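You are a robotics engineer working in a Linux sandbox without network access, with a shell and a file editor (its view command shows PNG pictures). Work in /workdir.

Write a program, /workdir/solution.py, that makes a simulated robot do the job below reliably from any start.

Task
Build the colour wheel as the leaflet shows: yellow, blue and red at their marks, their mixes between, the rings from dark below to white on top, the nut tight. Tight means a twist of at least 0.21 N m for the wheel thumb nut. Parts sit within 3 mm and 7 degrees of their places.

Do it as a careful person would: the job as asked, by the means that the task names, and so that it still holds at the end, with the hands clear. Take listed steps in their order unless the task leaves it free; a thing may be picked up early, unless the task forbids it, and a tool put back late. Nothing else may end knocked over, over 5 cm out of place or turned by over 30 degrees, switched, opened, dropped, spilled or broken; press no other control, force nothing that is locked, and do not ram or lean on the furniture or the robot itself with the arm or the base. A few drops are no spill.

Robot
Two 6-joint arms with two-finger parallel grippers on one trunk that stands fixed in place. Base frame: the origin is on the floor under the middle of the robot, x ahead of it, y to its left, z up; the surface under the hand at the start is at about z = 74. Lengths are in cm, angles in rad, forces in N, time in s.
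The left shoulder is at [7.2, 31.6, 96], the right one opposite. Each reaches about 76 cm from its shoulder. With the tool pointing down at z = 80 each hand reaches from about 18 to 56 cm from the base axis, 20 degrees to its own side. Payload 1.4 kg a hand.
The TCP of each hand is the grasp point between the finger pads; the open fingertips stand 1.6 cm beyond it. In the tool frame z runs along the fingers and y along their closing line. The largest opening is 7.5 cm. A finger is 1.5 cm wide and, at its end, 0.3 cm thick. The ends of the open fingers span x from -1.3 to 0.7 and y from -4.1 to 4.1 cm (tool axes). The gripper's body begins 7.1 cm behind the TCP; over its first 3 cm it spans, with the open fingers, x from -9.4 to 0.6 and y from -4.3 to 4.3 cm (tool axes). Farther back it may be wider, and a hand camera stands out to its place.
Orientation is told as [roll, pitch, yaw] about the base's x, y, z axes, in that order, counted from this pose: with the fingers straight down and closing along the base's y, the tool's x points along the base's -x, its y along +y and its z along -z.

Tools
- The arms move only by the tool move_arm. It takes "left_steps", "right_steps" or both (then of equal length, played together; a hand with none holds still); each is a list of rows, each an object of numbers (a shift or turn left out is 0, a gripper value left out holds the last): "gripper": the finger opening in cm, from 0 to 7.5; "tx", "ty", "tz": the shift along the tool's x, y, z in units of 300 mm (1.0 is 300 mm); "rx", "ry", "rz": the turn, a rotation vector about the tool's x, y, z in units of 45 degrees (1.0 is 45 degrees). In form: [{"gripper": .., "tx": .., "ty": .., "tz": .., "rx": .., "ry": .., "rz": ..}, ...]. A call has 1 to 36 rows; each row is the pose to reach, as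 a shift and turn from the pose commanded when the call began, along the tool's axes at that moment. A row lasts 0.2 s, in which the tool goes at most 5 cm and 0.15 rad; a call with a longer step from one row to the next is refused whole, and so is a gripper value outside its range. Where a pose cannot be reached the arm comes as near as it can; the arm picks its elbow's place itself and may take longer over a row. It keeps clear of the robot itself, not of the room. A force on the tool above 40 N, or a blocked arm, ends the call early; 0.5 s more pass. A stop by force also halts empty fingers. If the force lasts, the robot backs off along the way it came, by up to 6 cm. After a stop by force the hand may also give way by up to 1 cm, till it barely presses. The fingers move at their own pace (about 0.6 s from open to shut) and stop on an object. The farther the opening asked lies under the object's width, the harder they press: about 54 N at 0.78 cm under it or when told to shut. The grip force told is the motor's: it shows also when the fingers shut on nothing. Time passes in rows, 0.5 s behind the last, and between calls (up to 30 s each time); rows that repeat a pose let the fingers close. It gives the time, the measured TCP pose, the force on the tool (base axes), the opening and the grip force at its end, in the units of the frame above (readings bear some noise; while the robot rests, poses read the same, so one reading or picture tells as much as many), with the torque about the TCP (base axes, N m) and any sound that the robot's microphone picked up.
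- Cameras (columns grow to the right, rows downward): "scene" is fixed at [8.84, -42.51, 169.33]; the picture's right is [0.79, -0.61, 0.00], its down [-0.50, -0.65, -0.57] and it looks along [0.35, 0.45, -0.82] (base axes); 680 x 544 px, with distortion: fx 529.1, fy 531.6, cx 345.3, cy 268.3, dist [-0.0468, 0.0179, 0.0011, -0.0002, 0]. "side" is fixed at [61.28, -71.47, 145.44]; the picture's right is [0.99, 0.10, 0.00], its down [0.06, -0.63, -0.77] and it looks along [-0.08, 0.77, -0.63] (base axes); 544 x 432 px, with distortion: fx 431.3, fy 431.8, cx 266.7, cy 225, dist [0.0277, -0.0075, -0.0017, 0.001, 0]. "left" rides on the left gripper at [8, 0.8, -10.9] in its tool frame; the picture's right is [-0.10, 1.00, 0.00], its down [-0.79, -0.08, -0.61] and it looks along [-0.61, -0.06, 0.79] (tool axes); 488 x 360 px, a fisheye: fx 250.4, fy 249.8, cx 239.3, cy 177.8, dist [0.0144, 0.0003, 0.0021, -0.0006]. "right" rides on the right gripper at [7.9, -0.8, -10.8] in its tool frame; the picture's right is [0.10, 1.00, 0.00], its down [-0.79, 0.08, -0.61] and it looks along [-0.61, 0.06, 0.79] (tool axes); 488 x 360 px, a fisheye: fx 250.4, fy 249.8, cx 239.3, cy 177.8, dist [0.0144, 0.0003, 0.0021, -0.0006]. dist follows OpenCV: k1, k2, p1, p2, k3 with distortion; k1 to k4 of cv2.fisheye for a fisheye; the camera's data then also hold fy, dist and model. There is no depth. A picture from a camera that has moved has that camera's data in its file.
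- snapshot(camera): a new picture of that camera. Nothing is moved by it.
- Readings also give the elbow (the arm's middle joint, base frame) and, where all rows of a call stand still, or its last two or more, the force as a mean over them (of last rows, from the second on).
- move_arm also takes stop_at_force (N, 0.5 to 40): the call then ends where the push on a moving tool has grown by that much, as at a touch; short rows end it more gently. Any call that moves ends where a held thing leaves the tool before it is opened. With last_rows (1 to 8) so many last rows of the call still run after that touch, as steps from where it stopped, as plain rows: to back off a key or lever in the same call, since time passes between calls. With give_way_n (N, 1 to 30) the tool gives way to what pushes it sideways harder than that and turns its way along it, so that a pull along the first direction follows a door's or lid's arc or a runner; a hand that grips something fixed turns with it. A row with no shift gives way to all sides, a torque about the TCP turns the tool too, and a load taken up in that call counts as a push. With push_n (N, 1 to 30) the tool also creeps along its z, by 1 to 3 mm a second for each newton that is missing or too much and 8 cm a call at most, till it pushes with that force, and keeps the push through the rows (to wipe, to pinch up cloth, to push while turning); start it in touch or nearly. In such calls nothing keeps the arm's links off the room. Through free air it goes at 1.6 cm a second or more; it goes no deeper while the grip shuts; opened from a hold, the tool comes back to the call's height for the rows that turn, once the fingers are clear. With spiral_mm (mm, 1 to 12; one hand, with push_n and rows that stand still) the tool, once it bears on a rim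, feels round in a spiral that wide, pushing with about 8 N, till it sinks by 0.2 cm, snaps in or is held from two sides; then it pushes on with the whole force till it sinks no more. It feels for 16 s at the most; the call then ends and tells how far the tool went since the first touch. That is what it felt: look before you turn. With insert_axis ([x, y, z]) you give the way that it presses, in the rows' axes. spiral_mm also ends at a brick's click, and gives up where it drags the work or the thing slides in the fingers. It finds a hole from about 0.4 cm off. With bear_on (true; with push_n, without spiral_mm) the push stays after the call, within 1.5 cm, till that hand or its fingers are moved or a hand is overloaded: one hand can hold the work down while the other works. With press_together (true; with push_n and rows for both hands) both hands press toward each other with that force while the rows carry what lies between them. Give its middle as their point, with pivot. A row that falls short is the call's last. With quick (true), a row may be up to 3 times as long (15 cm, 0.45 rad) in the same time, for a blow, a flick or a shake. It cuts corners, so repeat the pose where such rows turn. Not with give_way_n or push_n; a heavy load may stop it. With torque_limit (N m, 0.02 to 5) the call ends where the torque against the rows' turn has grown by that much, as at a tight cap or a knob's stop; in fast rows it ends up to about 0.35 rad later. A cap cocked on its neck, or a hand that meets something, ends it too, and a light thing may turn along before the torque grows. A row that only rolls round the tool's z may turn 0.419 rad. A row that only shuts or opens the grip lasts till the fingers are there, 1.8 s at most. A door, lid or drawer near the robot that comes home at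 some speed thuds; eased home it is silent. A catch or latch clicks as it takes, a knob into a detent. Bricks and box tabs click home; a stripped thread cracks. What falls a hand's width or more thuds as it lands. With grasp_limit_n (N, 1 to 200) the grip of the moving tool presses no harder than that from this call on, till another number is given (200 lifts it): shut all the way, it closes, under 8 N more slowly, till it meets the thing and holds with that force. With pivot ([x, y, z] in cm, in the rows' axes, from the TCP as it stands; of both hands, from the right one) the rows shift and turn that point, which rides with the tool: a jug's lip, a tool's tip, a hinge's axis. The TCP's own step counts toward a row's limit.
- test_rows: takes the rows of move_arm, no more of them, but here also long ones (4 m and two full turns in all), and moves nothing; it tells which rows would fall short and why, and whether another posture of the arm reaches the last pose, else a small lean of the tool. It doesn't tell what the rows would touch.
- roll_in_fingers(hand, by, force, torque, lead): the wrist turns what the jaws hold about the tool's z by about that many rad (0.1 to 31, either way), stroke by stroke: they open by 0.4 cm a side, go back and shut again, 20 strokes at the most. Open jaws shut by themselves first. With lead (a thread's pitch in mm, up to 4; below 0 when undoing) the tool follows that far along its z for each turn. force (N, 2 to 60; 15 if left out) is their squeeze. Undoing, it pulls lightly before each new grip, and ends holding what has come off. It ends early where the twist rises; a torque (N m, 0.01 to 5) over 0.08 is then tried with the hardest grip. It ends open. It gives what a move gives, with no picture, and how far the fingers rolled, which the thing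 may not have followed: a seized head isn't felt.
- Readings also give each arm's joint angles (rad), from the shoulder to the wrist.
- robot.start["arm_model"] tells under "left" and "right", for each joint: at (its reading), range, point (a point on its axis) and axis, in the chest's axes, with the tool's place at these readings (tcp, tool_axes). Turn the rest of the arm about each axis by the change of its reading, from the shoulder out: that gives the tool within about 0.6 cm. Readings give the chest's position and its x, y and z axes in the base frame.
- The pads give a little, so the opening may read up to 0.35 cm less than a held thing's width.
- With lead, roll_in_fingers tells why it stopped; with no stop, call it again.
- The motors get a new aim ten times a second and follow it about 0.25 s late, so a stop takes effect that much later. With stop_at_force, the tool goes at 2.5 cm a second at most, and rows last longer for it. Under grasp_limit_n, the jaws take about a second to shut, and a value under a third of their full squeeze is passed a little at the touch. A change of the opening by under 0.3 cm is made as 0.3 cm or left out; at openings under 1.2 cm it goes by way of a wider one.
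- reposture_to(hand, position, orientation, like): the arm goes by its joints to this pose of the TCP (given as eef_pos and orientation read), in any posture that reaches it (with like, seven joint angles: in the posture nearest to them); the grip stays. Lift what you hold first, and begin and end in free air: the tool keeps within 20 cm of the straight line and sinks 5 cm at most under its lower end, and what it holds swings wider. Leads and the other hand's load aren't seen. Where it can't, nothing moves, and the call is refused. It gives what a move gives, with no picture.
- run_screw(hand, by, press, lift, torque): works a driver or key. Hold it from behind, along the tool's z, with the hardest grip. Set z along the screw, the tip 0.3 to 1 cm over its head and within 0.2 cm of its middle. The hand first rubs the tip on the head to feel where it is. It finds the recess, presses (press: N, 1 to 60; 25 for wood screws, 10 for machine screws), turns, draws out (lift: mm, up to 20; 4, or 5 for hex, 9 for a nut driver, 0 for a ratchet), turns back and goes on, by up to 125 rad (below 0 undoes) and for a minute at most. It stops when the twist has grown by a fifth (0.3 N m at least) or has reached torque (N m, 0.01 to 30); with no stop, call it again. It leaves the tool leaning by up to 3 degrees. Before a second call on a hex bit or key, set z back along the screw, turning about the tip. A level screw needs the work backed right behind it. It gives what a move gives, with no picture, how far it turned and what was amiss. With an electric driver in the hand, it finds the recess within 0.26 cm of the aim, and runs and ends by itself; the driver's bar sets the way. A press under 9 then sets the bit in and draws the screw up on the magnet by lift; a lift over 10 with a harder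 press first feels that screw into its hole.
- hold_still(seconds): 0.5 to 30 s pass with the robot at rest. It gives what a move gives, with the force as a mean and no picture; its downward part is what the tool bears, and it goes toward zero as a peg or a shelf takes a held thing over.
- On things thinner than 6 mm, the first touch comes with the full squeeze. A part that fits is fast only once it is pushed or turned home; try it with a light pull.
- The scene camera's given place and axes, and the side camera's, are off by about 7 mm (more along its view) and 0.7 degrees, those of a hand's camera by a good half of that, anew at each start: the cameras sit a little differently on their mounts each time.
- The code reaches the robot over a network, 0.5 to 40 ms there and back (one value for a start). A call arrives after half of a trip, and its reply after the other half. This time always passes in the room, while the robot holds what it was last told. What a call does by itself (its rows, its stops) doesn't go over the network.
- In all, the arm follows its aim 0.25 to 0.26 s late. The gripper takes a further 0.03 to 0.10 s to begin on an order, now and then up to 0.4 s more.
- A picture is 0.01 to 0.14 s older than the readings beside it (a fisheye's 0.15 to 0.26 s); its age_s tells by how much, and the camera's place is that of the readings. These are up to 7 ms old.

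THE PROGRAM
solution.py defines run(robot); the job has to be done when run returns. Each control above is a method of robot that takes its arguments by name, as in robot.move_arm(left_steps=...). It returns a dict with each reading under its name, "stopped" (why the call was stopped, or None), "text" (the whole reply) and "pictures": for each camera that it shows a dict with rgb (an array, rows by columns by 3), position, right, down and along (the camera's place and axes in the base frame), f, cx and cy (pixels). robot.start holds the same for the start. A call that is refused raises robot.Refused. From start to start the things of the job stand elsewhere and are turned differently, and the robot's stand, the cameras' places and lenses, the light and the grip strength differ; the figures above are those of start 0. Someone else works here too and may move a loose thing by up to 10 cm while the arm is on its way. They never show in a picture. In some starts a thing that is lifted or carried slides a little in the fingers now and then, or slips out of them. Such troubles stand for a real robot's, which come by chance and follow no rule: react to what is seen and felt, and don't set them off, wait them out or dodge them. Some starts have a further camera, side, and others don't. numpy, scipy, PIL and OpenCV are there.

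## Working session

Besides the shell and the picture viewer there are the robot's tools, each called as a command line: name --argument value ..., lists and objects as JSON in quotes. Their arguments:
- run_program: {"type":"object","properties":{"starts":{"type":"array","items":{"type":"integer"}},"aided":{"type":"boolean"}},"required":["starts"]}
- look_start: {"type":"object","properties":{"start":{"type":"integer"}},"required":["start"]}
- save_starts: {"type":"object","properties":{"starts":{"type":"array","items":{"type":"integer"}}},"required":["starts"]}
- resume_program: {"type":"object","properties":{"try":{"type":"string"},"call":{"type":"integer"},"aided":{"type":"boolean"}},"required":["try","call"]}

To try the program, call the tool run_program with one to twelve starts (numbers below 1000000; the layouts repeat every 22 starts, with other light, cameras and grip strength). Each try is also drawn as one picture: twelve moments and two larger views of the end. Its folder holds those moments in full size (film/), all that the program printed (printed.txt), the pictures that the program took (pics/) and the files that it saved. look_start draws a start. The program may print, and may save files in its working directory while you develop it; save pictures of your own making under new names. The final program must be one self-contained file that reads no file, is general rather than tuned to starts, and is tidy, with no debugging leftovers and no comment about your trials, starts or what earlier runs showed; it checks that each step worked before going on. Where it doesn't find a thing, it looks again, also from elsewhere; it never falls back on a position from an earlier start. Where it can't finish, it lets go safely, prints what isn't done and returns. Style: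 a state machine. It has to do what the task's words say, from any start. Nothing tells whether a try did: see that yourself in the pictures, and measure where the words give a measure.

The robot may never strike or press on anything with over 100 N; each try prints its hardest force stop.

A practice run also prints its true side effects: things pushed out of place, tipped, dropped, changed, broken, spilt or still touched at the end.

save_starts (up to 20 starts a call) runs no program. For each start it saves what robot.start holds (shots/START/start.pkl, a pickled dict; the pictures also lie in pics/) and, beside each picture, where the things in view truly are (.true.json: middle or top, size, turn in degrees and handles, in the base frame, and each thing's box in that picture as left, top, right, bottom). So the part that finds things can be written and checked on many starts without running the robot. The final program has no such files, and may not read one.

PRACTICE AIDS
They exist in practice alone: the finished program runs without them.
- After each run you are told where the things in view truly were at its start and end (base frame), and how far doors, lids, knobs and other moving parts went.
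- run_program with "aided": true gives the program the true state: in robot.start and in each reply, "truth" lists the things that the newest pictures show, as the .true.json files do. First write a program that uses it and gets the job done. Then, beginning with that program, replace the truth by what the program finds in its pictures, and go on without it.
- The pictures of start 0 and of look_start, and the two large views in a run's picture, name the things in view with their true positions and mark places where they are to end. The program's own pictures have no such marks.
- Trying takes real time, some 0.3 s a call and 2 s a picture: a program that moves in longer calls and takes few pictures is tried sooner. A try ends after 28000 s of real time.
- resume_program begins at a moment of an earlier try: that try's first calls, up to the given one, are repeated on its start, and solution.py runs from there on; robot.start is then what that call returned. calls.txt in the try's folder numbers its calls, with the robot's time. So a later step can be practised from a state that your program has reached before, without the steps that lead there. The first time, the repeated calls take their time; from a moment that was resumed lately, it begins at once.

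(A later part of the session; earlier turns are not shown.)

```bash
cd /workdir; cat src/p5_plan.py
```

```text
# ---------------------------------------------------------------------------- room to move, and grasps

def grid(xs, ys, zs):
    return np.array([[x, y, z] for x in xs for y in ys for z in zs], float)


FINGER_SKIN = np.array([[x, y, z] for z, thick in ((1.62, 0.2), (1, 0.3), (0.3, 0.4), (-0.5, 0.5), (-1.5, 0.7),
                                                   (-2.7, 1.2), (-4, 1.7), (-5.5, 2.4))
                        for x in np.linspace(0.85 * z - 1.8, 0.87, round(4 - 0.7 * z)) for y in (0.05, thick)])
HAND_BULK = np.r_[grid(np.linspace(-9.4, 0.95, 8), np.linspace(-6, 6, 9), [-6.5]),
                  grid([-9.4, 0.95], np.linspace(-5, 5, 7), [-8.3, -10.1]),
                  extrude(circle(3.3, 12), -13, -17) + [-4.4, 0, 0],
                  grid(np.linspace(0, 7, 6), [0], [-11.2]),
                  grid([7.3, 10.2], [-2.3, -0.8, 0.8, 2.3], [-11.8]), grid([8.7], [-2.3, -0.8, 0.8, 2.3], [-10.3])]


def finger_skin(opening):
    return np.r_[finger_points(FINGER_SKIN, 1, opening), finger_points(FINGER_SKIN, -1, opening)]


def wall_beside(board):
    return NEAREST_WALL if board is None else board[1, 3] + TABLE_HALF


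class Relief:
    """How high things stand on the table, once with a narrow and once with a wide berth round them."""
    STEP, CORNER = 0.2, np.array([10.0, -85.0])

    def __init__(self, board, wheel, parts):
        self.board = board
        self.narrow = np.full((400, 850), TABLE_Z, np.float32)
        self.narrow[:, self.cells(np.array([0, wall_beside(board)]))[1]:] = 200
        self.add(extrude(oblong(0, 17, 45), 0, 91))     # the robot's own stand
        if board is not None:
            self.add(apply(board, extrude(oblong(0, *BOARD_HALF), 0, 0)))
            self.add(apply(board, extrude(LEAFLET, 0, 35)))
        if wheel is not None:
            self.add(apply(wheel, extrude(circle(DISC_RADIUS, 24), 0, 0)))
            self.add(apply(wheel, extrude(circle(0.6, 8), 0, POST_HEIGHT)))
            for angle in np.arange(12) * 30 * DEG:
                self.add(apply(wheel @ turn(UP * angle), extrude(oblong(PEG_RADIUS, 0.8, 0.4), 0, PEG_HEIGHT)))
        for part in parts:
            self.add(apply(wheel @ part.seat if part.fitted else part.T, part.corners))
        self.wide = cv2.dilate(self.narrow, cv2.getStructuringElement(cv2.MORPH_ELLIPSE, (13, 13)))

    def cells(self, points):
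        return ((points[..., :2] - self.CORNER) / self.STEP).round().astype(np.int32)

    def add(self, points):
        mask = np.zeros(self.narrow.shape, np.uint8)
        cv2.fillConvexPoly(mask, cv2.convexHull(np.ascontiguousarray(self.cells(points)[:, ::-1])), 1)
        np.maximum(self.narrow, points[:, 2].max(), out=self.narrow, where=mask > 0)

    def height(self, points, wide=False):
        cells = np.clip(self.cells(points), 0, np.array(self.narrow.shape) - 1)
        return (self.wide if wide else self.narrow)[cells[..., 0], cells[..., 1]]

    def headroom(self, T, points, wide=False):
        points = apply(T, points)
        return (points[:, 2] - self.height(points, wide)).min()

    def inland(self, place):
        """Whether a place is well away from the table's edges."""
        return place[0] > 24 and abs(place[1] - self.board[1, 3]) < TABLE_HALF - 8

    def screens(self, target, eye):
        """Whether something stands between a place and a camera."""
        line = np.linspace(target, eye, 30)
        line = line[norm((line - target)[:, :2], axis=1) > 3.5]
        return bool((self.height(line, wide=True) > line[:, 2]).any())


def route(arm, relief, goal, points):
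    """The lowest way to a pose, up, across and down, on which these points of the hand clear everything."""
    start, end = arm.T, arm.solve(goal)[0]
    for z in min(start[2, 3], goal[2, 3]) + np.array([0, 2.5, 5, 8, 12, 17, 23]):
        a, b = (arm.solve(raised(T, z - T[2, 3]))[0] if z > T[2, 3] + 0.5 else q
                for T, q in ((start, arm.q), (goal, end)))
        if all(relief.headroom(arm.pose_at(q), points, wide=True) > 1.3
               for q in np.linspace(a, b, 3 * len(arm.leg(a, b)))):
            break
    stops = [arm.q, a, b, end]
    return [q for a, b in zip(stops, stops[1:]) if a is not b for q in arm.leg(a, b)]


def facing(arm, target, spot, lean, roll=0.0):
    """The tool's pose in which the target lies at a spot given in tool axes."""
    R = tool_axes(heading(target - arm.shoulder), lean * DEG, roll * DEG)
    return pose(R, target - R @ spot)


def viewpoints(arm, relief, target, distances):
    """Poses from which the hand camera sees a place; first those from which it shows near by and a little aslant."""
    rated = []
    for distance, lean, (roll, aside) in product(distances, range(-10, 51, 10),
                                                 ((0, 0), (90, 0), (-90, 0), (90, 0.4), (-90, -0.4))):
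        T = facing(arm, target, [4.5 - distance / 8, aside * distance, distance], lean, roll)
        eye = apply(T, arm.mount[:3, 3])
        slant = math.acos(unit(eye - target)[2])
        rated.append((distance / 8 + abs(slant / DEG - 32) / 10 + abs(roll) / 70 + 3 * relief.screens(target, eye), T))
    for _, T in sorted(rated, key=lambda entry: entry[0]):
        if arm.solve(T)[1] > 1 and relief.headroom(T, np.r_[finger_skin(7.5), HAND_BULK], wide=True) > 1.5:
            yield T


def sighting_poses(arm, relief, target, count):
    """Widely differing poses from which the hand camera sees the wheel, in the order of a short tour."""
    found = []
    for _ in range(600):
        aside, lean, roll, *spot = RANDOM.uniform([-1.3, 0, -1.7, -3, -6, 13], [1.3, 0.8, 1.7, 8, 6, 21])
        R = tool_axes(heading(target - arm.shoulder) + aside, lean, roll - aside)
        T = pose(R, target - R @ spot)
        q, room = arm.solve(T)
        if room > 1.5 and relief.headroom(T, np.r_[finger_skin(7.5), HAND_BULK], wide=True) > 3.5:
            found.append((q * [3, 2, 1, 1, 1, 0.5], T))
    chosen, tour = found[:1], []
    while len(chosen) < min(count, len(found)):
        chosen.append(max(found, key=lambda entry: min(norm(entry[0] - q) for q, _ in chosen)))
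    while chosen:
        last = tour[-1] if tour else facing(arm, target, [0, 0, 0], 20)
        tour.append(chosen.pop(np.argmin([norm((T - last)[:3, :3]) for _, T in chosen]))[1])
    return tour


Grasp = namedtuple('Grasp', 'T width final cost')           # T: the tool in the part's axes; final: fit for the seat
Plan = namedtuple('Plan', 'cost arm grasp opening direct')  # direct: the part isn't set down on its way


def pinch(part, direction, lean, along=0.0, gap=0.4):
    """The tool in a part's axes, its lowest corner gap above the part's foot, and the width between its fingers."""
    R = tool_axes(0, lean)
    tip = FINGER_TIP[[0, 2]] @ R.T
    place = np.array([along - 0.8 * math.sin(lean), 0, gap - part.height / 2 - tip[:, 2].min()])
    outline = part.body.edges['point'] @ rot(UP * direction)
    ahead = outline[:, 0] - place[0]
    across = outline[(ahead < tip[1, 0] + 0.9) & (ahead > tip[0, 0] - 0.5 - 1.5 * math.tan(lean)), 1]
    place[1] = (across.min() + across.max()) / 2
    return turn(UP * direction) @ pose(R, place), np.ptp(across)


def square_grasps(part):
    """Ways to hold a part for fitting it: a block by its inner and outer face, the nut with the wrist above it."""
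    if part.round:
        ways = [(k * 15 * DEG, 0, 0.35) for k in range(24)]
    else:
        ways = [(side * 90 * DEG, along, gap) for side in (1, -1)
                for along, gap in ((0, 0.4), (0.5, 0.4), (-0.5, 0.4), (0, 0.75))]
    return [Grasp(pinch(part, direction, degrees * DEG, along, gap)[0], part.width,
                  part.name != 'nut' or 15 <= degrees <= 25, ((degrees - 10) / 25) ** 2 + 2 * abs(along) + 3 * gap - 1)
            for degrees in range(-15, 56, 5) for direction, along, gap in ways]


def fetching_grasps(part):
    """Further ways to hold a part, good only for bringing it to a better place; across corners as a last resort."""
    found = []
    for degrees in range(0, 86, 5):
        shallow = degrees >= 30 and not part.round
        for direction in np.arange(0, 360, 15):
            skew = 0 if part.round else abs((direction + 45) % 90 - 45)
            for along in ((0, -0.5, -1) if shallow else (0,)) if skew <= 15 or degrees >= 55 else ():
                for gap in (0.4, 0.8, 1.1) if degrees >= 55 else (0.4, 0.8):
                    cost = 1 + min(degrees, 50) / 40 + (skew / 12) ** 1.5 + 2 * along ** 2 + 2 * gap - 0.8
                    found.append(Grasp(*pinch(part, direction * DEG, degrees * DEG, along, gap), False, cost))
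    return found


def strain(arm, T, rise=3.5):
    """A cost for working at a pose and above it: small in the middle of the arm's range, infinite outside."""
    q, room = arm.solve(T)
    if room > 0:
        room = min(room, arm.solve(raised(T, rise))[1])
    if room <= 0:
        return math.inf
    flatness = max(0, tilt_of(T) / DEG - 40)
    return 1.5 / (room + 0.1) + 0.15 * (q[4] - math.pi / 2) ** 2 + 0.05 * q[5] ** 2 + 0.25 * flatness


def free_opening(relief, T, width, spares=(1.8, 1.3, 0.9)):
    """The opening with which the hand can stand round a part without touching anything else, if there is one."""
    if relief.headroom(T, HAND_BULK, wide=True) > 0.4:
        for opening in np.minimum(7.5, np.add(width, spares)):
            if opening >= width + min(spares) and min(relief.headroom(T, finger_skin(gap))
                                                      for gap in (opening + 0.4, width + 0.2)) > 0.1:
                return opening
    return None


def seating(arm, relief, wheel, part, hold, play=0.0):
    """The cost of bringing a part to its seat with the tool at hold, and the part's pose on the wheel when let go.

    A block may be let go as much as play above its seat.
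    """
    if not part.round:
        T = wheel @ part.seat @ hold
        cost = strain(arm, T)
        free = cost < math.inf and free_opening(relief, raised(T, play), part.width, (0.6,))
        return cost if free else math.inf, part.seat
    rise = POST_HEIGHT + 2.5 - part.seat[2, 3]
    if part.name == 'nut':
        seat, sweep = nut_stroke(arm, raised(wheel @ part.seat, 1.5), hold)
        cost = strain(arm, seat @ hold, 2.5) + 2 * (MAX_SWEEP - sweep) if sweep > 50 * DEG else math.inf
        return cost, inv(wheel) @ seat
    seats = [turn(UP * k * 15 * DEG) @ part.seat for k in range(24)]
    costs = [strain(arm, wheel @ seat @ hold, rise) for seat in seats]
    for index in np.argsort(costs)[:4]:
        for fall in np.arange(0, 3.7 if costs[index] < math.inf else 0, 0.4):
            seat = raised(seats[index], fall)
            if relief.headroom(wheel @ seat @ hold, HAND_BULK, wide=True) > 0.5:
                return costs[index] + 0.15 * fall, seat
    return math.inf, part.seat


MAX_SWEEP = 120 * DEG


def nut_stroke(arm, nut, hold):
    """The nut's pose where a stroke of the hand begins, and how far the hand can turn it clockwise from there."""
    middle = upright(nut[:3, 3], heading(nut[:3, 3] - arm.shoulder) - heading(hold[:3, 2]))
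    for sweep in np.linspace(MAX_SWEEP, 0, 13):
        if min(arm.solve(middle @ turn(UP * side * sweep / 2) @ hold)[1] for side in (1, -1)) > 1.8:
            break
    return middle @ turn(UP * sweep / 2), sweep


def seat_options(arms, relief, wheel, part):
    """Each (cost, arm, grasp) with which the part can be brought to its seat, the cheapest first."""
    options, known = [], {}
    for index, grasp in enumerate(square_grasps(part)):
        for arm in arms if grasp.final else []:
            key = arm.hand, index // 24 if part.round else index
            if key not in known:
                known[key] = seating(arm, relief, wheel, part, grasp.T)[0]
            if known[key] < math.inf:
                options.append((grasp.cost + known[key], arm, grasp))
    return sorted(options, key=lambda option: option[0])


def picks(options, relief, T, count, shunned=()):
    """The cheapest of some (cost, arm, grasp) with which a part lying at T can be taken."""
    ranked = [(cost + strain(arm, T @ grasp.T) + 3 * sum(norm((T @ grasp.T - S)[:3, :3]) < 0.3 for S in shunned),
               arm, grasp) for cost, arm, grasp in options if arm.distance(T[:3, 3]) < 75]
    found = []
    for cost, arm, grasp in sorted(ranked, key=lambda option: option[0]):
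        opening = cost < math.inf and len(found) < count and free_opening(relief, T @ grasp.T, grasp.width)
        if opening:
            found.append(Plan(cost + max(0.0, grasp.width + 1.8 - opening), arm, grasp, opening, True))
    return sorted(found, key=lambda plan: plan.cost)


def clear_places(relief, part):
    """Places on the table or the board with nothing near, where the part could be set down."""
    around = np.c_[np.r_[circle(1.5, 6), circle(3.5, 12), circle(5.5, 20)], np.zeros(38)]
    for place in filter(relief.inland, grid(np.arange(25, 60, 3), np.arange(-44, 57, 4), [0])):
        floor = relief.height(place + around, wide=True)
        if floor.max() < BOARD_Z + 0.1 and np.ptp(relief.height(place + around[:18], wide=True)) < 0.1:
            yield place + UP * (relief.height(place) + part.height / 2)


def stance(part, hold):
    """How a held part meets a level floor: flat, or tipped where the hand would otherwise lie too low."""
    T = turn(hold[:3, 1] * max(0.0, math.acos(-hold[2, 2]) - 45 * DEG))
    return raised(T, -part.height / 2 - apply(T, part.corners)[:, 2].min())


def staging(arm, relief, part, hold, width, finals):
    """The cost of setting a held part down and taking it anew for its seat, and where it would lie."""
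    held, places = stance(part, hold) @ hold, []
    finals = finals[:48 if part.round else 8]
    taker = finals[0][1] if finals else arm
    for place in clear_places(relief, part):
        yaw = heading(place - arm.shoulder) - heading(np.cross(held[:3, 1], UP))
        cost = strain(arm, upright(place, yaw) @ held) + norm(place - part.T[:3, 3]) / 30
        places.append((cost + abs(taker.distance(place) - 42) / 6, place, yaw))
    found = [(math.inf, None)]
    for _, place, yaw in sorted(places, key=lambda entry: entry[0])[:16:2]:
        for stop in (upright(place, yaw + k * 22.5 * DEG) for k in range(-4, 5, 4 if part.round else 1)):
            cost = strain(arm, stop @ held) + norm(place - part.T[:3, 3]) / 60
            if cost < math.inf and free_opening(relief, raised(stop @ held, 0.5), width):
                found.append((cost + min([plan.cost for plan in picks(finals, relief, stop, 1)] + [30]), stop))
    return min(found, key=lambda entry: entry[0])


def make_plan(arms, relief, part, finals, shunned):
    """How to take a part: straight to its seat if that goes well, else to a better place. None: out of reach."""
    plans = picks(finals, relief, part.T, 4, shunned)
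    if not plans or plans[0].cost > 6:
        options = [(grasp.cost, arm, grasp) for grasp in square_grasps(part) + fetching_grasps(part) for arm in arms]
        for plan in picks(options, relief, part.T, 6, shunned)[::3]:
            onward = staging(plan.arm, relief, part, plan.grasp.T, plan.grasp.width, finals)[0]
            plans.append(plan._replace(cost=plan.cost + 2 + onward, direct=False))
    return min((plan for plan in plans if plan.cost < math.inf), key=lambda plan: plan.cost, default=None)


def upended(T):
    return tilt_of(T) > 50 * DEG


def drag_ways(arms, relief, part):
    """Shifts that would bring a part nearer or into the open, the best first; an upended part is pulled over."""
    centre, outline = part.T[:3, 3], apply(part.T, part.body.edges['point'])
    halo = np.r_[outline, outline + 1.8 * unit((outline - centre) * [1, 1, 0])]
    floor = TABLE_Z if centre[2] - part.height / 2 < TABLE_Z + 0.3 else max(BOARD_Z, outline[:, 2].min())

    def cost(way):
        reach = min(arm.distance(centre + way) for arm in arms)
        crowding = (relief.height(halo + way) > max(floor, BOARD_Z) + 0.1).mean()
        uneven = np.ptp(relief.height(outline + way)) > 0.5
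        return (max(0.0, abs(reach - 45) - 15) / 2 + 6 * crowding + 0.5 * uneven + 0.03 * norm(way)
                + 3 * (not relief.inland(centre + way)))

    def blocked(way):
        return (relief.height(outline + way) > floor + 0.1).sum()

    if upended(part.T):
        return sorted((side * 3.2 * unit(part.T[:3, 2] * [1, 1, 0]) for side in (1, -1)), key=cost)
    ways, stay = [], np.zeros(3)
    for direction in unit(np.c_[circle(1, 24), np.zeros(24)]):
        steps = [stay]
        while len(steps) < 24 and blocked(steps[-1] + direction / 2) <= blocked(stay):
            steps.append(steps[-1] + direction / 2)
        ways.append(min(steps, key=cost))
    return [way + 0.7 * unit(way) for way in sorted(ways, key=cost) if cost(way) < cost(stay) - 0.3]


def touches(arm, part):
    """Poses in which the tips of the shut fingers lie on the part's top, the least strained first."""
    faces, rated = part.body.solids[0] @ inv(part.T), []
    faces = faces[faces[:, 2] > 0.3]
    for inset in (0,) if upended(part.T) else (0, 0.6, 1.2):
        spot = part.T[:3, 3] + inset * unit((arm.shoulder - part.T[:3, 3]) * [1, 1, 0])
        spot = spot + UP * (-(faces[:, :3] @ spot + faces[:, 3]) / faces[:, 2]).min()
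        for lean, roll in product((15, 30, 40, 46, 52), (0, 90, -90)):
            T = facing(arm, spot, [0.22 if roll else 0.87, 0, 1.62], lean, roll)
            rated.append((strain(arm, T, 4.5) + 3 * inset + abs(roll) / 90, T))
    return [T for cost, T in sorted(rated, key=lambda entry: entry[0]) if cost < math.inf]


def plan_drag(arms, relief, part):
    """The arm, its pose on the part and the shift with which to drag a part that can't be taken well; else None."""
    ways = drag_ways(arms, relief, part)[:6]
    for arm in sorted(arms, key=lambda arm: abs(arm.distance(part.T[:3, 3]) - 42)):
        for way, T in product(ways, touches(arm, part)):
            stations = [shift(way * share) @ T for share in (0, 0.5, 1)]
            if strain(arm, stations[-1]) < math.inf and all(relief.headroom(S, HAND_BULK, wide=True) > 0.8 and
                                                            relief.headroom(S, finger_skin(0.4)) > 0.1 for S in stations):
                return arm, T, way
    return None
```

```bash
cd /workdir; sed -n 1,330p src/p6_job.py
```

```text
# ---------------------------------------------------------------------------- the job

WORK_DISTANCE = 38.5    # how far before the shoulders the wheel has to stand for all of it to be in reach
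LOOKOUTS = [(40, 12), (64, 14), (64, 44), (38, 44)]     # places to search, y counted from the board to each side
PATIENCE = 18           # attempts at one step
GENTLE = 15             # N: a squeeze that doesn't shoot a block out by its slanted sides
RUBS = [0, 0.9, -0.6]   # outward from the post, for a part that rests on the rim of its peg
HOPS = [(0, 0), (0.25, 0), (-0.25, 0), (0, 0.25), (0, -0.25), (0.45, 0), (-0.45, 0)]    # along and across the view
AWKWARD = 8             # the cost of a grasp above which the part is rather dragged to a better place first
NUT_OPENING = 4.7
NUT_TWIST = 0.34        # N m over the reading for a nut that runs free; 0.21 is asked for


class WheelLost(Exception):
    """The wheel isn't where it was last seen."""


class Job:
    """The state machine: each state is a method that returns the next state."""

    def __init__(self, robot):
        self.robot = robot
        self.arms = [Arm(robot, hand) for hand in SIDE]
        self.parts = [Part(name) for name in LEAFLET_ORDER]
        self.bare_wheel = wheel_shape()
        self.wheel = self.home = self.board = self.scene = None
        self.arm = self.part = self.plan = None
        self.hold = self.nut_hold = None    # the tool in the axes of the part it carries, and of the nut it turns
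        self.shunned, self.obstacles, self.free_twists = [], [], [0.1]
        self.attempts = self.misses = self.drags = self.surveys = 0
        self.lost, self.reviewed = True, False

    def run(self, state):
        while state is not None and self.attempts < 2 * PATIENCE:
            try:
                state = state()
            except WheelLost:
                self.lost, state = True, self.recover
            except (Interrupted, self.robot.Refused):
                self.attempts, state = self.attempts + 1, self.recover
        missing = [part.name for part in self.parts if not part.fitted]
        if missing:
            print('Not done: these parts are not fitted:', ', '.join(missing))
        if self.displaced() > 4:
            print('Not done: the wheel is not back in its place.')

    # What is known, and how to get about in it.

    def relief(self, without=None):
        known = [part for part in self.parts if part is not without and (part.fitted or part.T is not None)]
        return Relief(self.board, self.wheel, known + self.obstacles)

    def built(self):
        return sum((part.body.moved(part.seat) for part in self.parts if part.fitted), self.bare_wheel)

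    def displaced(self):
        return 0.0 if self.home is None else norm((self.wheel - self.home)[:2, 3])

    def work_place(self):
        return np.array([np.mean([arm.shoulder[0] for arm in self.arms]) + WORK_DISTANCE, *self.wheel[1:3, 3]])

    def held(self):
        return self.arm.T @ inv(self.hold)

    def height_over(self, seat):
        return apply(inv(seat), self.held()[:3, 3])[2]

    def on_stud(self, wheel, T):
        """Whether the part in hand is the nut, and at this pose has begun to run down its thread."""
        miss = (inv(wheel) @ T - self.part.seat)[:3, 3]
        return self.part.name == 'nut' and norm(miss[:2]) < 0.5 and abs(miss[2]) < 1.3

    def park(self):
        if self.arm is not None and norm((self.arm.T - self.arm.rest)[:3, 3]) > 3:
            self.travel(self.arm, self.arm.rest, 7.5 if self.hold is None else None)

    def travel(self, arm, goal, opening=None):
        """Moves one arm, and what it holds, through free air; the other arm makes room first."""
        if arm is not self.arm:
            self.park()
        self.arm = arm
        points = np.r_[finger_skin(arm.opening), finger_skin(opening or 0), HAND_BULK]
        if self.hold is not None:
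            points = np.r_[points, apply(inv(self.hold), self.part.body.edges['point'])]
        arm.travel(route(arm, self.relief(None if self.hold is None else self.part), goal, points), opening)

    # Looking.

    def overview(self):
        """The fixed camera's picture, with the arms out of its way."""
        self.park()
        view = View(self.robot.snapshot(camera='scene')['pictures']['scene'])
        if self.scene is not None:
            view.T = self.scene[0]
            view.balance(self.scene[1])
        return view

    def lookouts(self):
        """Pictures of the whole table: first the fixed camera's, then the hands' from one place after another."""
        yield self.overview()
        for arm in self.arms if self.hold is None else [self.arm]:
            for x, y in LOOKOUTS:
                middle = 0 if self.board is None else self.board[1, 3]
                place = np.array([x, middle + SIDE[arm.hand] * y, TABLE_Z]) + RANDOM.uniform(-3, 3, 3) * [1, 1, 0]
                goal = next(viewpoints(arm, self.relief(), place, (25, 32)), None)
                if goal is not None:
                    self.travel(arm, goal, 7.5 if self.hold is None else None)
                    yield arm.look()

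    def look_at(self, place, distances, variant=0):
        """A hand camera's picture of a place; each variant is taken from elsewhere."""
        relief = self.relief()
        arms = sorted(self.arms, key=lambda arm: arm.distance(place) - 5 * (arm is self.arm))
        views = [(arm, goal) for arm in arms for goal in viewpoints(arm, relief, place, distances)]
        if not views:
            return self.overview()
        self.travel(*views[variant * 7 % len(views)], 7.5)
        return self.arm.look()

    def sight_wheel(self, view, doubt):
        """The wheel's pose as this picture has it."""
        fit = track_wheel(view, self.built(), self.wheel, doubt)
        if fit.support < 0.4:
            fit = track_wheel(view, self.built(), self.wheel, doubt + 1.2)
        if fit.support < 0.4:
            raise WheelLost
        self.wheel = level(fit.T, DISC_Z)
        return fit.T

    def accept(self, part, fit):
        """Updates where a loose part lies; False if the fit is too poor for that."""
        if fit.support > 0.5:
            floor = floor_under(apply(fit.T, part.corners), self.board, self.wheel).max()
            flat = tilt_of(fit.T) < 8 * DEG and abs(fit.T[2, 3] - part.height / 2 - floor) < 0.6
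            part.T = level(fit.T, fit.T[2, 3]) if flat else fit.T
        return fit.support > 0.5

    def sight_part(self, view, part, doubt):
        """Whether the picture shows a part just about where it is thought to be."""
        return self.accept(part, track_part(view, part, [part.T], doubt))

    def sight_lying(self, view, part):
        """Whether the picture shows a part near its place, however it is turned and whatever it lies on."""
        fit = track_lying(view, part, part.T, self.board, self.wheel, 0.8)
        if fit.support < 0.7:
            farther = track_lying(view, part, part.T, self.board, self.wheel, 1.8)
            perched = track_part(view, part, headings(part, part.T), spread(0.8, 0.8, 12, 18))
            fit = max(fit, farther, key=lambda fit: fit.support)
            fit = perched if perched.support > fit.support + 0.08 else fit
        if fit.support < 0.55:
            standing = track_upended(view, part, part.T, self.board, self.wheel)
            fit = standing if standing.support > fit.support + 0.08 else fit
        return self.accept(part, fit)

    def sight_held(self, view):
        """Updates how the part sits in the fingers, as far as the picture shows it, and masks it out."""
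        camera, view.T = view.T, self.arm.mount
        fit = Fit(inv(self.hold), 0.45, 0)
        for doubt in ([0.2, 0.08, 0.2, 1 * DEG, 4 * DEG, 1 * DEG], [0.7, 0.15, 0.7, 4 * DEG, 15 * DEG, 4 * DEG]):
            if fit.support < 0.65:
                fit = max(fit, track_part(view, self.part, [inv(self.hold)], np.array(doubt), (0.3, 0.2, 0.15)),
                          key=lambda fit: fit.support)
        view.cover(apply(fit.T, self.part.corners), 4)
        view.T, self.hold = camera, inv(fit.T)

    def sight_seat(self, seat):
        """Looks at the held part and the wheel together, and gives the seat's pose."""
        view = self.arm.look()
        self.sight_held(view)
        return self.sight_wheel(view, 0.3) @ seat

    def seated(self, wheel, part):
        miss = offset(inv(wheel) @ part.T, part.seat)
        return norm(miss[:2]) < 0.3 and abs(miss[2]) < 0.35 and (part.round or abs(miss[5]) < 7 * DEG)

    # Handling.

    def approach(self, arm, grasp, opening):
        """Brings the open fingers down round the part, correcting by sight; False if it has gone or is in the way."""
        part, planned = self.part, self.part.T
        self.travel(arm, raised(planned @ grasp, 3.8), opening)
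        if not self.sight_part(arm.look(), part, spread(0.4, 0.4, 4, 5)) or norm((part.T - planned)[:2, 3]) > 1.3:
            return False
        goal = part.T @ grasp
        arm.settle(goal, arm.senses(goal), 2.6)
        miss = offset(goal, arm.T)
        if norm(miss[:3]) > 0.35:
            arm.settle(nudge(goal, np.clip(miss, -0.6, 0.6)), arm.senses(goal), 2.6)
        if norm(offset(goal, arm.T)[:3]) > 0.9:
            self.shunned.append(goal)
            arm.slide(raised(arm.T, 4))
            return False
        return True

    def release(self, opening):
        """Eases off, then opens the fingers."""
        self.arm.follow([self.arm.q])
        if self.hold is not None:
            self.part.T, self.hold = self.held(), None
        self.arm.grip(opening)

    def let_go(self, spare, rise):
        self.release(self.arm.opening + spare)
        self.arm.slide(raised(self.arm.T, rise))

    def thread(self, seat, hover, entry, sweep=0.0):
        """Lines the held part up over its peg or post and lets it down to entry, turning it by sweep if it's the nut.

        The seat is given in the wheel's axes, and the heights are counted from it. Gives the seat as it was seen
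        once the part has gone on, else None.
        """
        arm = self.arm
        aimed = self.wheel @ raised(seat, hover) @ self.hold
        self.travel(arm, raised(aimed, 2.5))
        senses = arm.senses(aimed)
        hops = HOPS[:4] if sweep else list(HOPS)
        for _ in range(len(hops) + 3):
            arm.settle(aimed, senses)
            seen = self.sight_seat(seat)
            miss = offset(seen @ shift(UP * hover) @ self.hold, arm.T)
            aimed = nudge(aimed, miss)
            if arm.solve(aimed)[1] < -0.7 or not hops:
                break
            if norm(miss[:3]) > 0.6 or norm(miss[3:]) > 3 * DEG:
                continue
            along, across = hops.pop(0)
            lowered = shift(along * np.cross(aimed[:3, 1], UP) + across * aimed[:3, 1]) @ raised(aimed, entry - hover)
            arm.settle(lowered, senses)
            if sweep:
                arm.swing(raised(seen, entry), self.hold, -sweep, force=-3 * UP)
            for rub in [] if sweep else RUBS:
                if self.height_over(seen) > entry + 0.12:
                    arm.slide(shift(rub * seen[:3, 0]) @ lowered, pace=0.25, force=-2.5 * UP, rest=2)
            if self.height_over(seen) < entry + 0.12:
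                return seen
            arm.slide(raised(arm.T, 2))
            if sweep:
                arm.swing(raised(seen, 2) @ turn(-UP * sweep), self.hold, sweep)
        return None

    def stroke(self, start, sweep):
        """Turns the gripped nut in steps that shorten as it binds; True once it resists with the wanted twist."""
        turned, twists = 0.0, [0.0]
        while turned < sweep - DEG:
            step = min(sweep - turned, (18 if twists[-1] < 0.1 else 5 if twists[-1] < NUT_TWIST else 1.5) * DEG)
            path = [start @ turn(-UP * (turned + step * share)) @ self.nut_hold for share in (1 / 3, 2 / 3, 1)]
            self.arm.follow([self.arm.solve(T)[0] for T in path], force=-UP, rest=1)
            turned += step
            twists.append(self.arm.twist - np.median(self.free_twists))
            if twists[-1] < 0.15:
                self.free_twists.append(self.arm.twist)
            if min(twists[-2:]) >= NUT_TWIST:
                return True
        return False

    def move_wheel(self, place):
        """Grips the post, or the rings on it, takes some of the weight and slides the wheel to a place."""
        fitted = [part for part in self.parts if part.fitted]
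        height = 5.6 if sum(part.round for part in fitted) in (2, 3) else 4.0
        middle, way = self.wheel[:3, 3] + UP * height, (place - self.wheel[:3, 3]) * [1, 1, 0]
        arm = min(self.arms, key=lambda arm: max(arm.distance(middle), arm.distance(place)))
        self.travel(arm, raised(facing(arm, middle, [-0.3, 0, 0.4], 37), 7), 7.5)
        grip = facing(arm, apply(self.sight_wheel(arm.look(), 0.5), UP * height), [-0.3, 0, 0.4], 37)
        arm.slide(grip)
        arm.grip(0)
        goal = shift(way) @ grip
        try:
            for _ in range(3 if arm.opening > 0.5 else 0):
                arm.slide(goal, force=unit(way) * 6 + (3 + len(fitted) / 8) * UP, rest=2)
                miss = way - offset(arm.T, grip)[:3] * [1, 1, 0]
                if norm(miss) < 0.8:
                    break
                goal = shift(np.clip(miss, -2, 2)) @ goal
            arm.follow([arm.q] * 3)
        finally:
            self.wheel = shift(offset(arm.T, grip)[:3] * [1, 1, 0]) @ self.wheel
        arm.grip(7.5)
        arm.slide(raised(arm.T, 8))
        self.sight_wheel(arm.look(), 1.0)

    # States: getting ready.

    def begin(self):
        """Takes both arms out of the fixed camera's way."""
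        for arm in self.arms:
            arm.travel(arm.leg(arm.q, arm.solve(arm.rest)[0]), 7.5)
        return self.choose

    def choose(self):
        """Takes up what is due next; every step comes back here, whether it has worked or not."""
        part = next((part for part in self.parts if not part.fitted), None)
        if part is not self.part:
            self.part, self.shunned = part, []
            self.attempts = self.misses = self.drags = 0
        self.attempts += 1
        if self.attempts > PATIENCE:
            return self.withdraw if self.hold is None else self.set_down
        if self.lost:
            return self.locate_wheel
        if self.hold is not None:
            return self.carry
        if part is None:
            return self.return_wheel if self.displaced() > (2 if self.attempts < 5 else 4) else self.withdraw
        if self.surveys and not all(arm.calibrated for arm in self.arms):
            return self.calibrate
        if part.T is None or self.surveys < 2:
            return self.survey
        if part.round and not self.reviewed:
            return self.review
        if norm(self.wheel[:3, 3] - self.work_place()) > (6 if part.round else 1.8) and self.attempts < 8:
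            return self.draw_wheel
        return self.inspect

    def locate_wheel(self):
        """Looks for the wheel. Its first sighting also sets the fixed camera's tilt and colours, and finds the board."""
        shape = self.built()
        for view in self.lookouts():
            fit = find_wheel(view, shape, [part for part in self.parts if part.fitted])
            if fit.support < 0.4:
                continue
            if self.scene is None and not view.fisheye:
                white = white_of(view, fit.T)
                view.balance(white)
                fit = refine(view, shape, fit.T, spread(1, 1, 0.8, 5), level(fit.T, DISC_Z))
                view.T = level(fit.T, DISC_Z) @ inv(fit.T) @ view.T
                self.scene = view.T, white
            self.wheel, self.lost = level(fit.T, DISC_Z), False
            self.board = find_board(view, self.wheel) if self.board is None else self.board
```

```bash
cd /workdir; sed -n 331,600p src/p6_job.py; cat dev/shim.py; cat dev/show.py
```

```text
            for arm in self.arms:
                arm.wall = wall_beside(self.board)
            break
        return self.choose

    def survey(self):
        """Looks over the table for the loose parts: once in passing, once for them all, then for the one that's due."""
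        loose = [part for part in self.parts if not part.fitted]
        wanted = [[], loose, [self.part]][min(self.surveys, 2)]
        self.surveys += 1
        for view in self.lookouts():
            if view.fisheye or self.misses % 4 < 2:
                for part in self.parts:
                    if part.fitted:
                        view.cover(apply(self.wheel @ part.seat, part.corners), 1)
                found = find_parts(view, loose, self.board, self.wheel)
                for part in loose:
                    T = found.get(part.name, part.T)
                    if part.T is None or (not view.fisheye and norm((T - part.T)[:3, 3]) > 1.5):
                        part.T = T
            if all(part.T is not None for part in wanted):
                break
        return self.choose

    def calibrate(self):
        """Learns an arm's errors from pictures of the wheel, which must not have moved meanwhile."""
        arm = next(arm for arm in self.arms if not arm.calibrated)
        sightings, mounted = [], False
        for goal in sighting_poses(arm, self.relief(), self.wheel[:3, 3], 11):
            self.travel(arm, goal)
            mounted = mounted or arm.find_fingers()
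            view = arm.look()
            fit = track_wheel(view, self.bare_wheel, self.wheel, 1.2 if len(sightings) < 3 else 0.5)
            if fit.support > 0.45 and mounted:
                arm.white = white_of(view, fit.T) if arm.white is None else arm.white
                sightings.append((arm.q, self.wheel @ inv(fit.T) @ arm.T))
                arm.calibrate(sightings)
        fit = refine(self.overview(), self.bare_wheel, self.wheel, spread(0.5, 0.1, 0.3, 3))
        self.lost = self.scene is not None and (fit.support < 0.4 or norm((fit.T - self.wheel)[:2, 3]) > 0.3)
        if not self.lost and len(sightings) >= 9 - self.attempts // 2:
            arm.calibrated, self.attempts = True, 0
        return self.choose

    def draw_wheel(self):
        """Slides the wheel near enough for all of its pegs to be in reach."""
        self.home = self.wheel if self.home is None else self.home
        self.move_wheel(self.work_place())
        return self.choose

    # States: one part's way to its seat.

    def inspect(self):
        """Looks at the part and its neighbours from close by."""
        part = self.part
        view = self.look_at(part.T[:3, 3], (12, 17, 24, 34), self.misses)
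        for other in self.parts:
            if not other.fitted and other.T is not None and 0 < norm((other.T - part.T)[:3, 3]) < 10:
                self.accept(other, track_lying(view, other, other.T, self.board, self.wheel, 0.7))
        at_seat = norm((self.wheel @ part.seat - part.T)[:2, 3]) < 1.2
        if not (at_seat and self.sight_part(view, part, spread(0.4, 0.7, 5, 5)) or self.sight_lying(view, part)):
            self.misses += 1
            part.T = None
            return self.choose
        if norm((self.wheel @ part.seat - part.T)[:2, 3]) < 1.2:
            return self.verdict(view) or self.decide
        return self.decide

    def verdict(self, view):
        """The next state if the part just sighted is on its peg or post, else None."""
        wheel = self.sight_wheel(view, 0.3)
        if self.part.name == 'nut':
            return self.take_nut if self.on_stud(wheel, self.part.T) else None
        self.part.fitted = self.seated(wheel, self.part)
        return self.choose if self.part.fitted else None

    def decide(self):
        """Plans how to take the part."""
        part, relief = self.part, self.relief(self.part)
        corners = apply(part.T, part.corners)
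        sunk = (floor_under(corners, self.board, self.wheel, -1.0) - corners[:, 2]).max()
        part.T = raised(part.T, np.clip(sunk, -0.3, 0.7))
        finals = seat_options(self.arms, relief, self.wheel, part)
        self.plan = None if upended(part.T) else make_plan(self.arms, relief, part, finals, self.shunned)
        return self.drag if self.plan is None or (self.plan.cost > AWKWARD and self.drags < 2) else self.pick

    def drag(self):
        """Sets the shut fingers on the part and draws it to where it can be taken; one on its side falls over."""
        part, found = self.part, plan_drag(self.arms, self.relief(self.part), self.part)
        self.drags += 1
        if found is None:
            self.misses += 1
            return self.choose if self.plan is None else self.pick
        arm, touch, way = found
        grasp = inv(part.T) @ raised(touch, 0.6)
        if self.approach(arm, grasp, 0.0):
            touch = raised(part.T @ grasp, -0.8)
            arm.slide(touch, pace=0.4, force=-2 * UP)
            arm.slide(shift(way) @ touch, pace=0.4, start=touch, force=unit(way) - 2.5 * UP)
            part.T = shift(offset(arm.T, touch)[:3] * [1, 1, 0]) @ part.T
            arm.slide(raised(arm.T, 5))
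        return self.choose

    def pick(self):
        """Takes the part and lifts it."""
        part, (_, arm, grasp, opening, _) = self.part, self.plan
        if not self.approach(arm, grasp.T, opening):
            return self.choose
        slip = offset(inv(arm.T) @ part.T, inv(grasp.T)) * [1, 0, 1, 0, 1, 0]
        arm.grip(0, 200 if grasp.final or part.round else GENTLE)
        self.hold = inv(nudge(inv(grasp.T), slip))
        if abs(arm.opening - grasp.width + 0.15) > (0.45 if grasp.final or part.round else 1.8):
            self.shunned.append(arm.T)
            self.release(opening)
            arm.slide(raised(arm.T, 4))
            return self.choose
        arm.slide(raised(arm.T, 3))
        self.sight_held(arm.look())
        return self.carry

    def carry(self):
        """Sends the held part to its seat, if it can be brought there the way it sits in the fingers."""
        if self.arm.opening < 1.5:
            self.hold = self.part.T = None
            return self.choose
        relief = self.relief(self.part)
        if not self.plan.direct or seating(self.arm, relief, self.wheel, self.part, self.hold, 0.5)[0] == math.inf:
            return self.set_down
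        return self.fit_nut if self.part.name == 'nut' else self.fit_ring if self.part.round else self.fit_block

    def set_down(self):
        """Puts the part down where it can be taken anew, or else back where it lay."""
        arm, part, relief = self.arm, self.part, self.relief(self.part)
        stop = staging(arm, relief, part, self.hold, arm.opening, seat_options(self.arms, relief, self.wheel, part))[1]
        lying = part.T if stop is None else stop @ stance(part, self.hold)
        self.travel(arm, raised(lying, 3) @ self.hold)
        self.sight_held(arm.look())
        arm.slide(raised(lying, -0.3) @ self.hold, pace=0.5, force=-1.5 * UP)
        if stop is not None and self.height_over(stop) > 1.2:       # something unseen lies there
            self.obstacles.append(Part('blue'))
            self.obstacles[-1].T = stop
            arm.slide(raised(arm.T, 3))
            return self.choose
        self.let_go(1.5, 3.5)
        part.T = lying if stop is None else level(part.T, stop[2, 3])
        return self.choose

    def fit_block(self):
        """Puts the block on its peg and presses it down."""
        seat = self.thread(self.part.seat, 2.2, 0.85)
        if seat is None:
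            return self.regrasp
        self.arm.slide(raised(self.arm.T, -0.2 - self.height_over(seat)), pace=0.4, force=-2 * UP)
        self.let_go(0.7, 3.5)
        return self.check

    def fit_ring(self):
        """Threads the ring on the post, and lets it down as far as the hand can go."""
        arm, part = self.arm, self.part
        lowest = seating(arm, self.relief(part), self.wheel, part, self.hold)[1]
        top = level(lowest, POST_HEIGHT + part.height / 2)
        seat = self.thread(top, 0.7, -0.6)
        if seat is None:
            return self.regrasp
        arm.slide(raised(arm.T, lowest[2, 3] - top[2, 3] - self.height_over(seat)), pace=0.5)
        self.let_go(1.5, 3)
        part.T = self.wheel @ part.seat
        return self.check

    def fit_nut(self):
        """Sets the nut on the stud and starts it with a first turn."""
        start, sweep = nut_stroke(self.arm, raised(self.wheel, POST_HEIGHT + self.part.height / 2), self.hold)
        if self.thread(inv(self.wheel) @ start, 0.7, -0.4, sweep) is None:
            return self.regrasp
        self.let_go(1.5, 3)
        self.attempts //= 2
        return self.check

    def regrasp(self):
        """Gives up on the way the part is held."""
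        self.shunned.append(self.part.T @ self.hold)
        self.plan = self.plan._replace(direct=False)
        return self.choose

    def check(self):
        """Makes sure by sight that the part has gone to its place."""
        view = self.arm.look()
        return self.sight_part(view, self.part, spread(0.3, 0.5, 4, 4)) and self.verdict(view) or self.choose

    # States: the nut.

    def take_nut(self):
        """Brings the open hand down round the nut on its stud."""
        options = seat_options(self.arms, self.relief(self.part), self.wheel, self.part)
        if not options:
            return self.choose
        _, arm, grasp = options[0]
        self.nut_hold, self.part.T = grasp.T, nut_stroke(arm, self.part.T, grasp.T)[0]
        return self.run_nut if self.approach(arm, grasp.T, NUT_OPENING) else self.choose

    def run_nut(self):
        """Turns the nut on, stroke by stroke, until it is tight or gets no further."""
        arm, nut, hold, heights = self.arm, self.part, self.nut_hold, []
        while len(heights) < 12 or heights[-1] < heights[-12] - 0.1:
            heights.append(nut.T[2, 3])
            start, sweep = nut_stroke(arm, nut.T, hold)
            back = wrap(heading(start[:3, 0]) - heading((arm.T @ inv(hold))[:3, 0]))
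            arm.swing(start @ turn(-UP * back), hold, back)
            arm.grip(0)
            if abs(arm.opening - nut.width + 0.1) > 0.5:
                break
            tight = self.stroke(start, sweep)
            self.release(NUT_OPENING)
            nut.T = upright(start[:3, 3], heading((arm.T @ inv(hold))[:3, 0]))
            view = arm.look()
            if not self.sight_part(view, nut, spread(0.3, 0.3, 2, 1)):
                break
            if tight:
                nut.fitted = self.seated(self.sight_wheel(view, 0.3), nut)
                break
        return self.recover

    # States: finishing, and trouble.

    def review(self):
        """Looks the blocks over once more before the rings hide them; one that doesn't show in its seat is taken up again."""
        doubtful = [part for part in self.parts if not part.round]
        for variant in range(3):
            view = self.look_at(self.wheel[:3, 3], (19, 24), variant)
            wheel = self.sight_wheel(view, 0.5)
            for part in list(doubtful):
                part.T = wheel @ part.seat
                if self.sight_part(view, part, spread(0.15, 0.15, 1, 2)) and self.seated(wheel, part):
                    doubtful.remove(part)
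            if not doubtful:
                break
        for part in doubtful:
            part.T, part.fitted = self.wheel @ part.seat, False
        self.reviewed = True
        return self.choose

    def return_wheel(self):
        """Slides the wheel back to where it stood."""
        self.move_wheel(self.home[:3, 3])
        return self.choose

    def recover(self):
        """After a move that ended early: frees the hand, and finds out whether it still has its part."""
        arm = self.arm
        if arm is None:
            return self.begin
        if self.hold is not None:
            arm.command([arm.aim] * 4)
            if arm.opening < 1.5:
                self.hold = self.part.T = None
        if self.hold is None or self.on_stud(self.wheel, self.held()):
            self.release(arm.opening + 1.5)
        arm.slide(raised(arm.T, 4))
        if self.hold is not None:
            self.sight_held(arm.look())
        return self.choose

    def withdraw(self):
        """Takes the hands clear."""
        self.park()


def run(robot):
    job = Job(robot)
    job.run(job.begin)


# ======== development shim ========
import pickle, time, traceback, os
np.set_printoptions(precision=2, suppress=True, linewidth=200)
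_LOG = open('log.txt', 'w'); _REC = []; _N = dict(calls=0, pics=0, t=0.0); _U = np.array([1, 1, 1, DEG, DEG, DEG]); _CMD = []; _STATES = {}
def log(*a, force=False):
    if force or not DEV.get('quiet') or 'REPLY' in str(a[0]) or 'Trace' in str(a[0]): print(*a, file=_LOG, flush=True)
class _Robot:
    def __init__(s, r): s.r = r; s.start = r.start; s.Refused = r.Refused
    def __getattr__(s, name):
        f = getattr(s.r, name)
        def g(**k):
            try: rep = f(**k)
            except s.Refused as e:
                log('  REFUSED', name, e); raise
            _N['calls'] += 1
            if name == 'snapshot':
                _N['pics'] += 1; p = dict(rep['pictures'][k['camera']]); _N['last'] = len(_PICS); _PICS.append((_N['calls'], k['camera'], p))
            else:
                _N['t'] = rep.get('t', _N['t'])
                extra = [l for l in rep['text'].split('\n') if l.strip() and not any(l.startswith(p) for p in ('t:', 'left_', 'right_', 'chest', 'left joints allow', 'right joints allow', 'stops so far', 'stopped in'))]
                if name == 'reposture_to': log('  RESYNC', k['hand'])
                if rep['stopped'] or extra: log('  REPLY', name, rep['stopped'], extra)
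            return rep
        return g
_PICS = []
def _wrapfit(name):
    f = globals()[name]
    def g(view, what, T, *a, **k):
        if _N.get('inner'): return f(view, what, T, *a, **k)
        _N['inner'] = 1
        try: fit = f(view, what, T, *a, **k)
        finally: _N['inner'] = 0
        nm = what.name if name != 'track_wheel' else 'wheel'
        if name == 'track_part': T = T[0]
        if name == 'track_lying': a = (('lying', a[2]),)
        if name == 'track_upended': a = ('upended',)
        _REC.append(dict(i=len(_REC), pic=_N['last'], cam=view.T.copy(), name=nm, prior=T, T=fit.T, sup=fit.support, blind=np.packbits(view.blind > 0),
                         fitted=[p.name for p in _JOB.parts if p.fitted], args=a, kw=k, white=getattr(_JOB.arm, 'white', None)))
        log(f'   #{len(_REC)-1} {nm} {fit.support:.2f}/{fit.count}', offset(fit.T, T) / _U, f'tilt{tilt_of(fit.T)/DEG:.0f}' if name in ('track_lying', 'track_upended') else '')
        return fit
    globals()[name] = g
_wrapfit('track_part'); _wrapfit('track_wheel'); _wrapfit('track_lying'); _wrapfit('track_upended')
_fp = find_parts
def find_parts(*a):
    _N['inner'] = 1
    try: r = _fp(*a)
    finally: _N['inner'] = 0
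    log('   found', {k: T[:2, 3].round().tolist() for k, T in r.items()})
    return r
_pd = plan_drag
def plan_drag(arms, relief, part):
    r = _pd(arms, relief, part)
    log('   DRAG', part.T[:3, 3], f'tilt{tilt_of(part.T)/DEG:.0f}', 'plan', _JOB.plan and round(_JOB.plan.cost, 1), r and (r[0].hand, f'lean{tilt_of(r[1])/DEG:.0f}', f'roll{r[0].solve(r[1])[0][5]/DEG:.0f}', f'room{r[0].solve(r[1])[1]:.1f}', r[2]))
    return r
_follow = Arm.follow
def follow(s, path, *a, **k):
    q0, aim0, lead0 = s.q, s.aim, s.lead.copy()
    try: _follow(s, path, *a, **k)
    finally:
        _CMD.append(dict(hand=s.hand, q0=q0, aim0=aim0, path=np.array(path), aim=s.aim, q=s.q, lead=lead0, force=k.get('force'), call=_N['calls'], reply={k: v for k, v in s.reply.items() if k not in ('pictures', 'text')}))
        log(f"  c{_N['calls']} {s.hand[0]} n{len(path)} at", s.T[:3, 3], 'miss', offset(s.T, s.pose_at(path[-1])) / _U, *(['F', np.array(k['force'])] if k.get('force') is not None else []), f'op{s.opening:.2f} tw{s.twist:.2f}')
Arm.follow = follow
_grip = Arm.grip
def grip(s, *a, **k):
    _grip(s, *a, **k); log(f"  c{_N['calls']} grip", a, f'op{s.opening:.2f}', s.reply[s.hand + '_finger_force'])
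Arm.grip = grip
_ss = Job.sight_seat
def sight_seat(s, seat):
    r = _ss(s, seat)
    if r is not None: log('   MISS', offset(inv(r) @ s.arm.T @ inv(s.hold), np.eye(4)) / _U)
    return r
Job.sight_seat = sight_seat
_ho = Job.height_over
def height_over(s, seat):
    r = _ho(s, seat)
    if _N.get('ho') != _N['calls']: log('   OVER', offset(inv(seat) @ s.arm.T @ inv(s.hold), np.eye(4)) / _U)
    _N['ho'] = _N['calls']; return r
Job.height_over = height_over
def _save():
    for c, cam, p in _PICS:
        if not isinstance(p['rgb'], bytes): p['rgb'] = cv2.imencode('.png', np.asarray(p['rgb']), [cv2.IMWRITE_PNG_COMPRESSION, 1])[1].tobytes()
    pickle.dump(dict(rec=_REC, pics=_PICS, cmd=_CMD, states=_STATES), open('rec.pkl', 'wb'))
def _freeze(job):
    d = {k: v for k, v in job.__dict__.items() if k not in ('obstacles', 'robot', 'arms', 'parts', 'bare_wheel', 'arm', 'part', 'plan')}
    d['_arms'] = [{k: v for k, v in a.__dict__.items() if k not in ('robot', 'reply')} for a in job.arms]
    d['_parts'] = [{k: v for k, v in p.__dict__.items() if k not in ('body', 'shape', 'seat', 'corners', 'colour', 'width', 'height')} for p in job.parts]
    d['_arm'] = job.arm and job.arm.hand; d['_part'] = job.part and job.part.name
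    d['_plan'] = job.plan and (job.plan.cost, job.plan.arm.hand, tuple(job.plan.grasp)) + tuple(job.plan[3:])
    return pickle.dumps(d)
def _thaw(job, blob):
    d = pickle.loads(blob); arms = {a.hand: a for a in job.arms}
    for a, x in zip(job.arms, d.pop('_arms')): a.__dict__.update(x); a.astray = x.get('astray', False); a.calibrated = x.get('calibrated', True)
    saved = {x['name']: x for x in d.pop('_parts')}; job.parts = [p for p in job.parts if p.name in saved]
    for p in job.parts: p.__dict__.update(saved[p.name])
    job.arm = arms.get(d.pop('_arm')); job.part = {p.name: p for p in job.parts}.get(d.pop('_part')); pl = d.pop('_plan')
    job.plan = pl and Plan(pl[0], arms[pl[1]], (Grasp(*pl[2]) if len(pl[2]) == 4 else Grasp(pl[2][0], 4, True, 0)), pl[3], pl[4] if isinstance(pl[4], bool) else pl[4] is None); job.lost = False; job.surveys = 2; job.__dict__.update(d)
    for a in job.arms: a.wall = wall_beside(job.board); a.rest = Arm(job.robot, a.hand).rest
def _wrapstate(name):
    f = getattr(Job, name)
    def g(s):
        _STATES.setdefault(_N['calls'], (name, _freeze(s)))
        extra = ''
        if name == 'pick': extra = f'{s.plan.arm.hand} cost{s.plan.cost:.1f} lean{math.acos(-s.plan.grasp.T[2,2])/DEG:.0f} final{s.plan.grasp.final} op{s.plan.opening:.1f} direct{s.plan.direct} at{s.part.T[:3,3]} tilt{tilt_of(s.part.T)/DEG:.0f}'
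        log(f"S {name} {s.part and s.part.name} c{_N['calls']} t{_N['t']:.0f} a{s.attempts}", extra, force=True)
        _N['states'] = _N.get('states', 0) + 1
        if _N['states'] > DEV.get('max_states', 900) or (name == 'inspect' and s.part.name == DEV.get('until')): raise KeyboardInterrupt
        return f(s)
    g.__name__ = name; g.__wrapped__ = f
    setattr(Job, name, g)
DEV = {}
#CONFIG#
for _n in 'begin locate_wheel survey calibrate draw_wheel choose inspect decide drag pick carry set_down regrasp fit_block fit_ring fit_nut take_nut run_nut tighten check review return_wheel recover withdraw'.split():
    if hasattr(Job, _n): _wrapstate(_n)
def run(robot):
    global _JOB
    _JOB = job = Job(_Robot(robot)); state = job.begin
    if 'resume' in DEV:
        run_, call = DEV['resume']; name, blob = pickle.load(open(f'/workdir/runs/{run_}/rec.pkl', 'rb'))['states'][call]
        _thaw(job, blob); _N['calls'] = DEV.get('call', call); state = getattr(job, DEV.get('state', name))
    if 'call' in DEV:
        for a in job.arms: a.aim, a.astray = None, True; a.read(robot.start)
    if 'setup' in DEV: DEV['setup'](job)
    try: job.run(state)
    except KeyboardInterrupt: log('CUT')
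    except Exception: log(traceback.format_exc()); print(traceback.format_exc()[-600:])
    finally: log('END', _N); _save()
# show.py run cols scale idx...   (idx: fit record numbers, or pN for a plain picture by call number)
exec(open('/workdir/dev/base.py').read())
D=pickle.load(open(f'/workdir/runs/{sys.argv[1]}/rec.pkl','rb'));ims=[];sc=float(sys.argv[3]);WS=wheel_shape()
def pic(i):
    p=dict(D['pics'][i][2]);p['rgb']=cv2.imdecode(np.frombuffer(p['rgb'],np.uint8),1);return View(p)
for a in sys.argv[4:]:
    if a[0]=='p':
        i=min(range(len(D['pics'])),key=lambda i:abs(D['pics'][i][0]-int(a[1:])));ims.append(label(cv2.resize(pic(i).rgb,None,fx=sc,fy=sc,interpolation=cv2.INTER_CUBIC),a));continue
    z=a[0]=='z';r=D['rec'][int(a.lstrip('z'))];v=pic(r['pic']);v.T=r['cam'];v.blind=np.unpackbits(r['blind'])[:v.blind.size].reshape(v.blind.shape).astype(np.float32)
    sh=sum((Part(n).body.moved(Part(n).seat) for n in r['fitted']),WS) if r['name']=='wheel' else Part(r['name']).shape
    im=draw(v,[(sh,r['T'])],sc*(2.5 if z else 1),dim=False)
    if z: im=crop(im,v.project(r['T'][:3,3]),sc*2.5,int(180*sc))
    ims.append(label(im,f"#{a} {r['name']} {r['sup']:.2f}"))
mont(ims,int(sys.argv[2]))
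```

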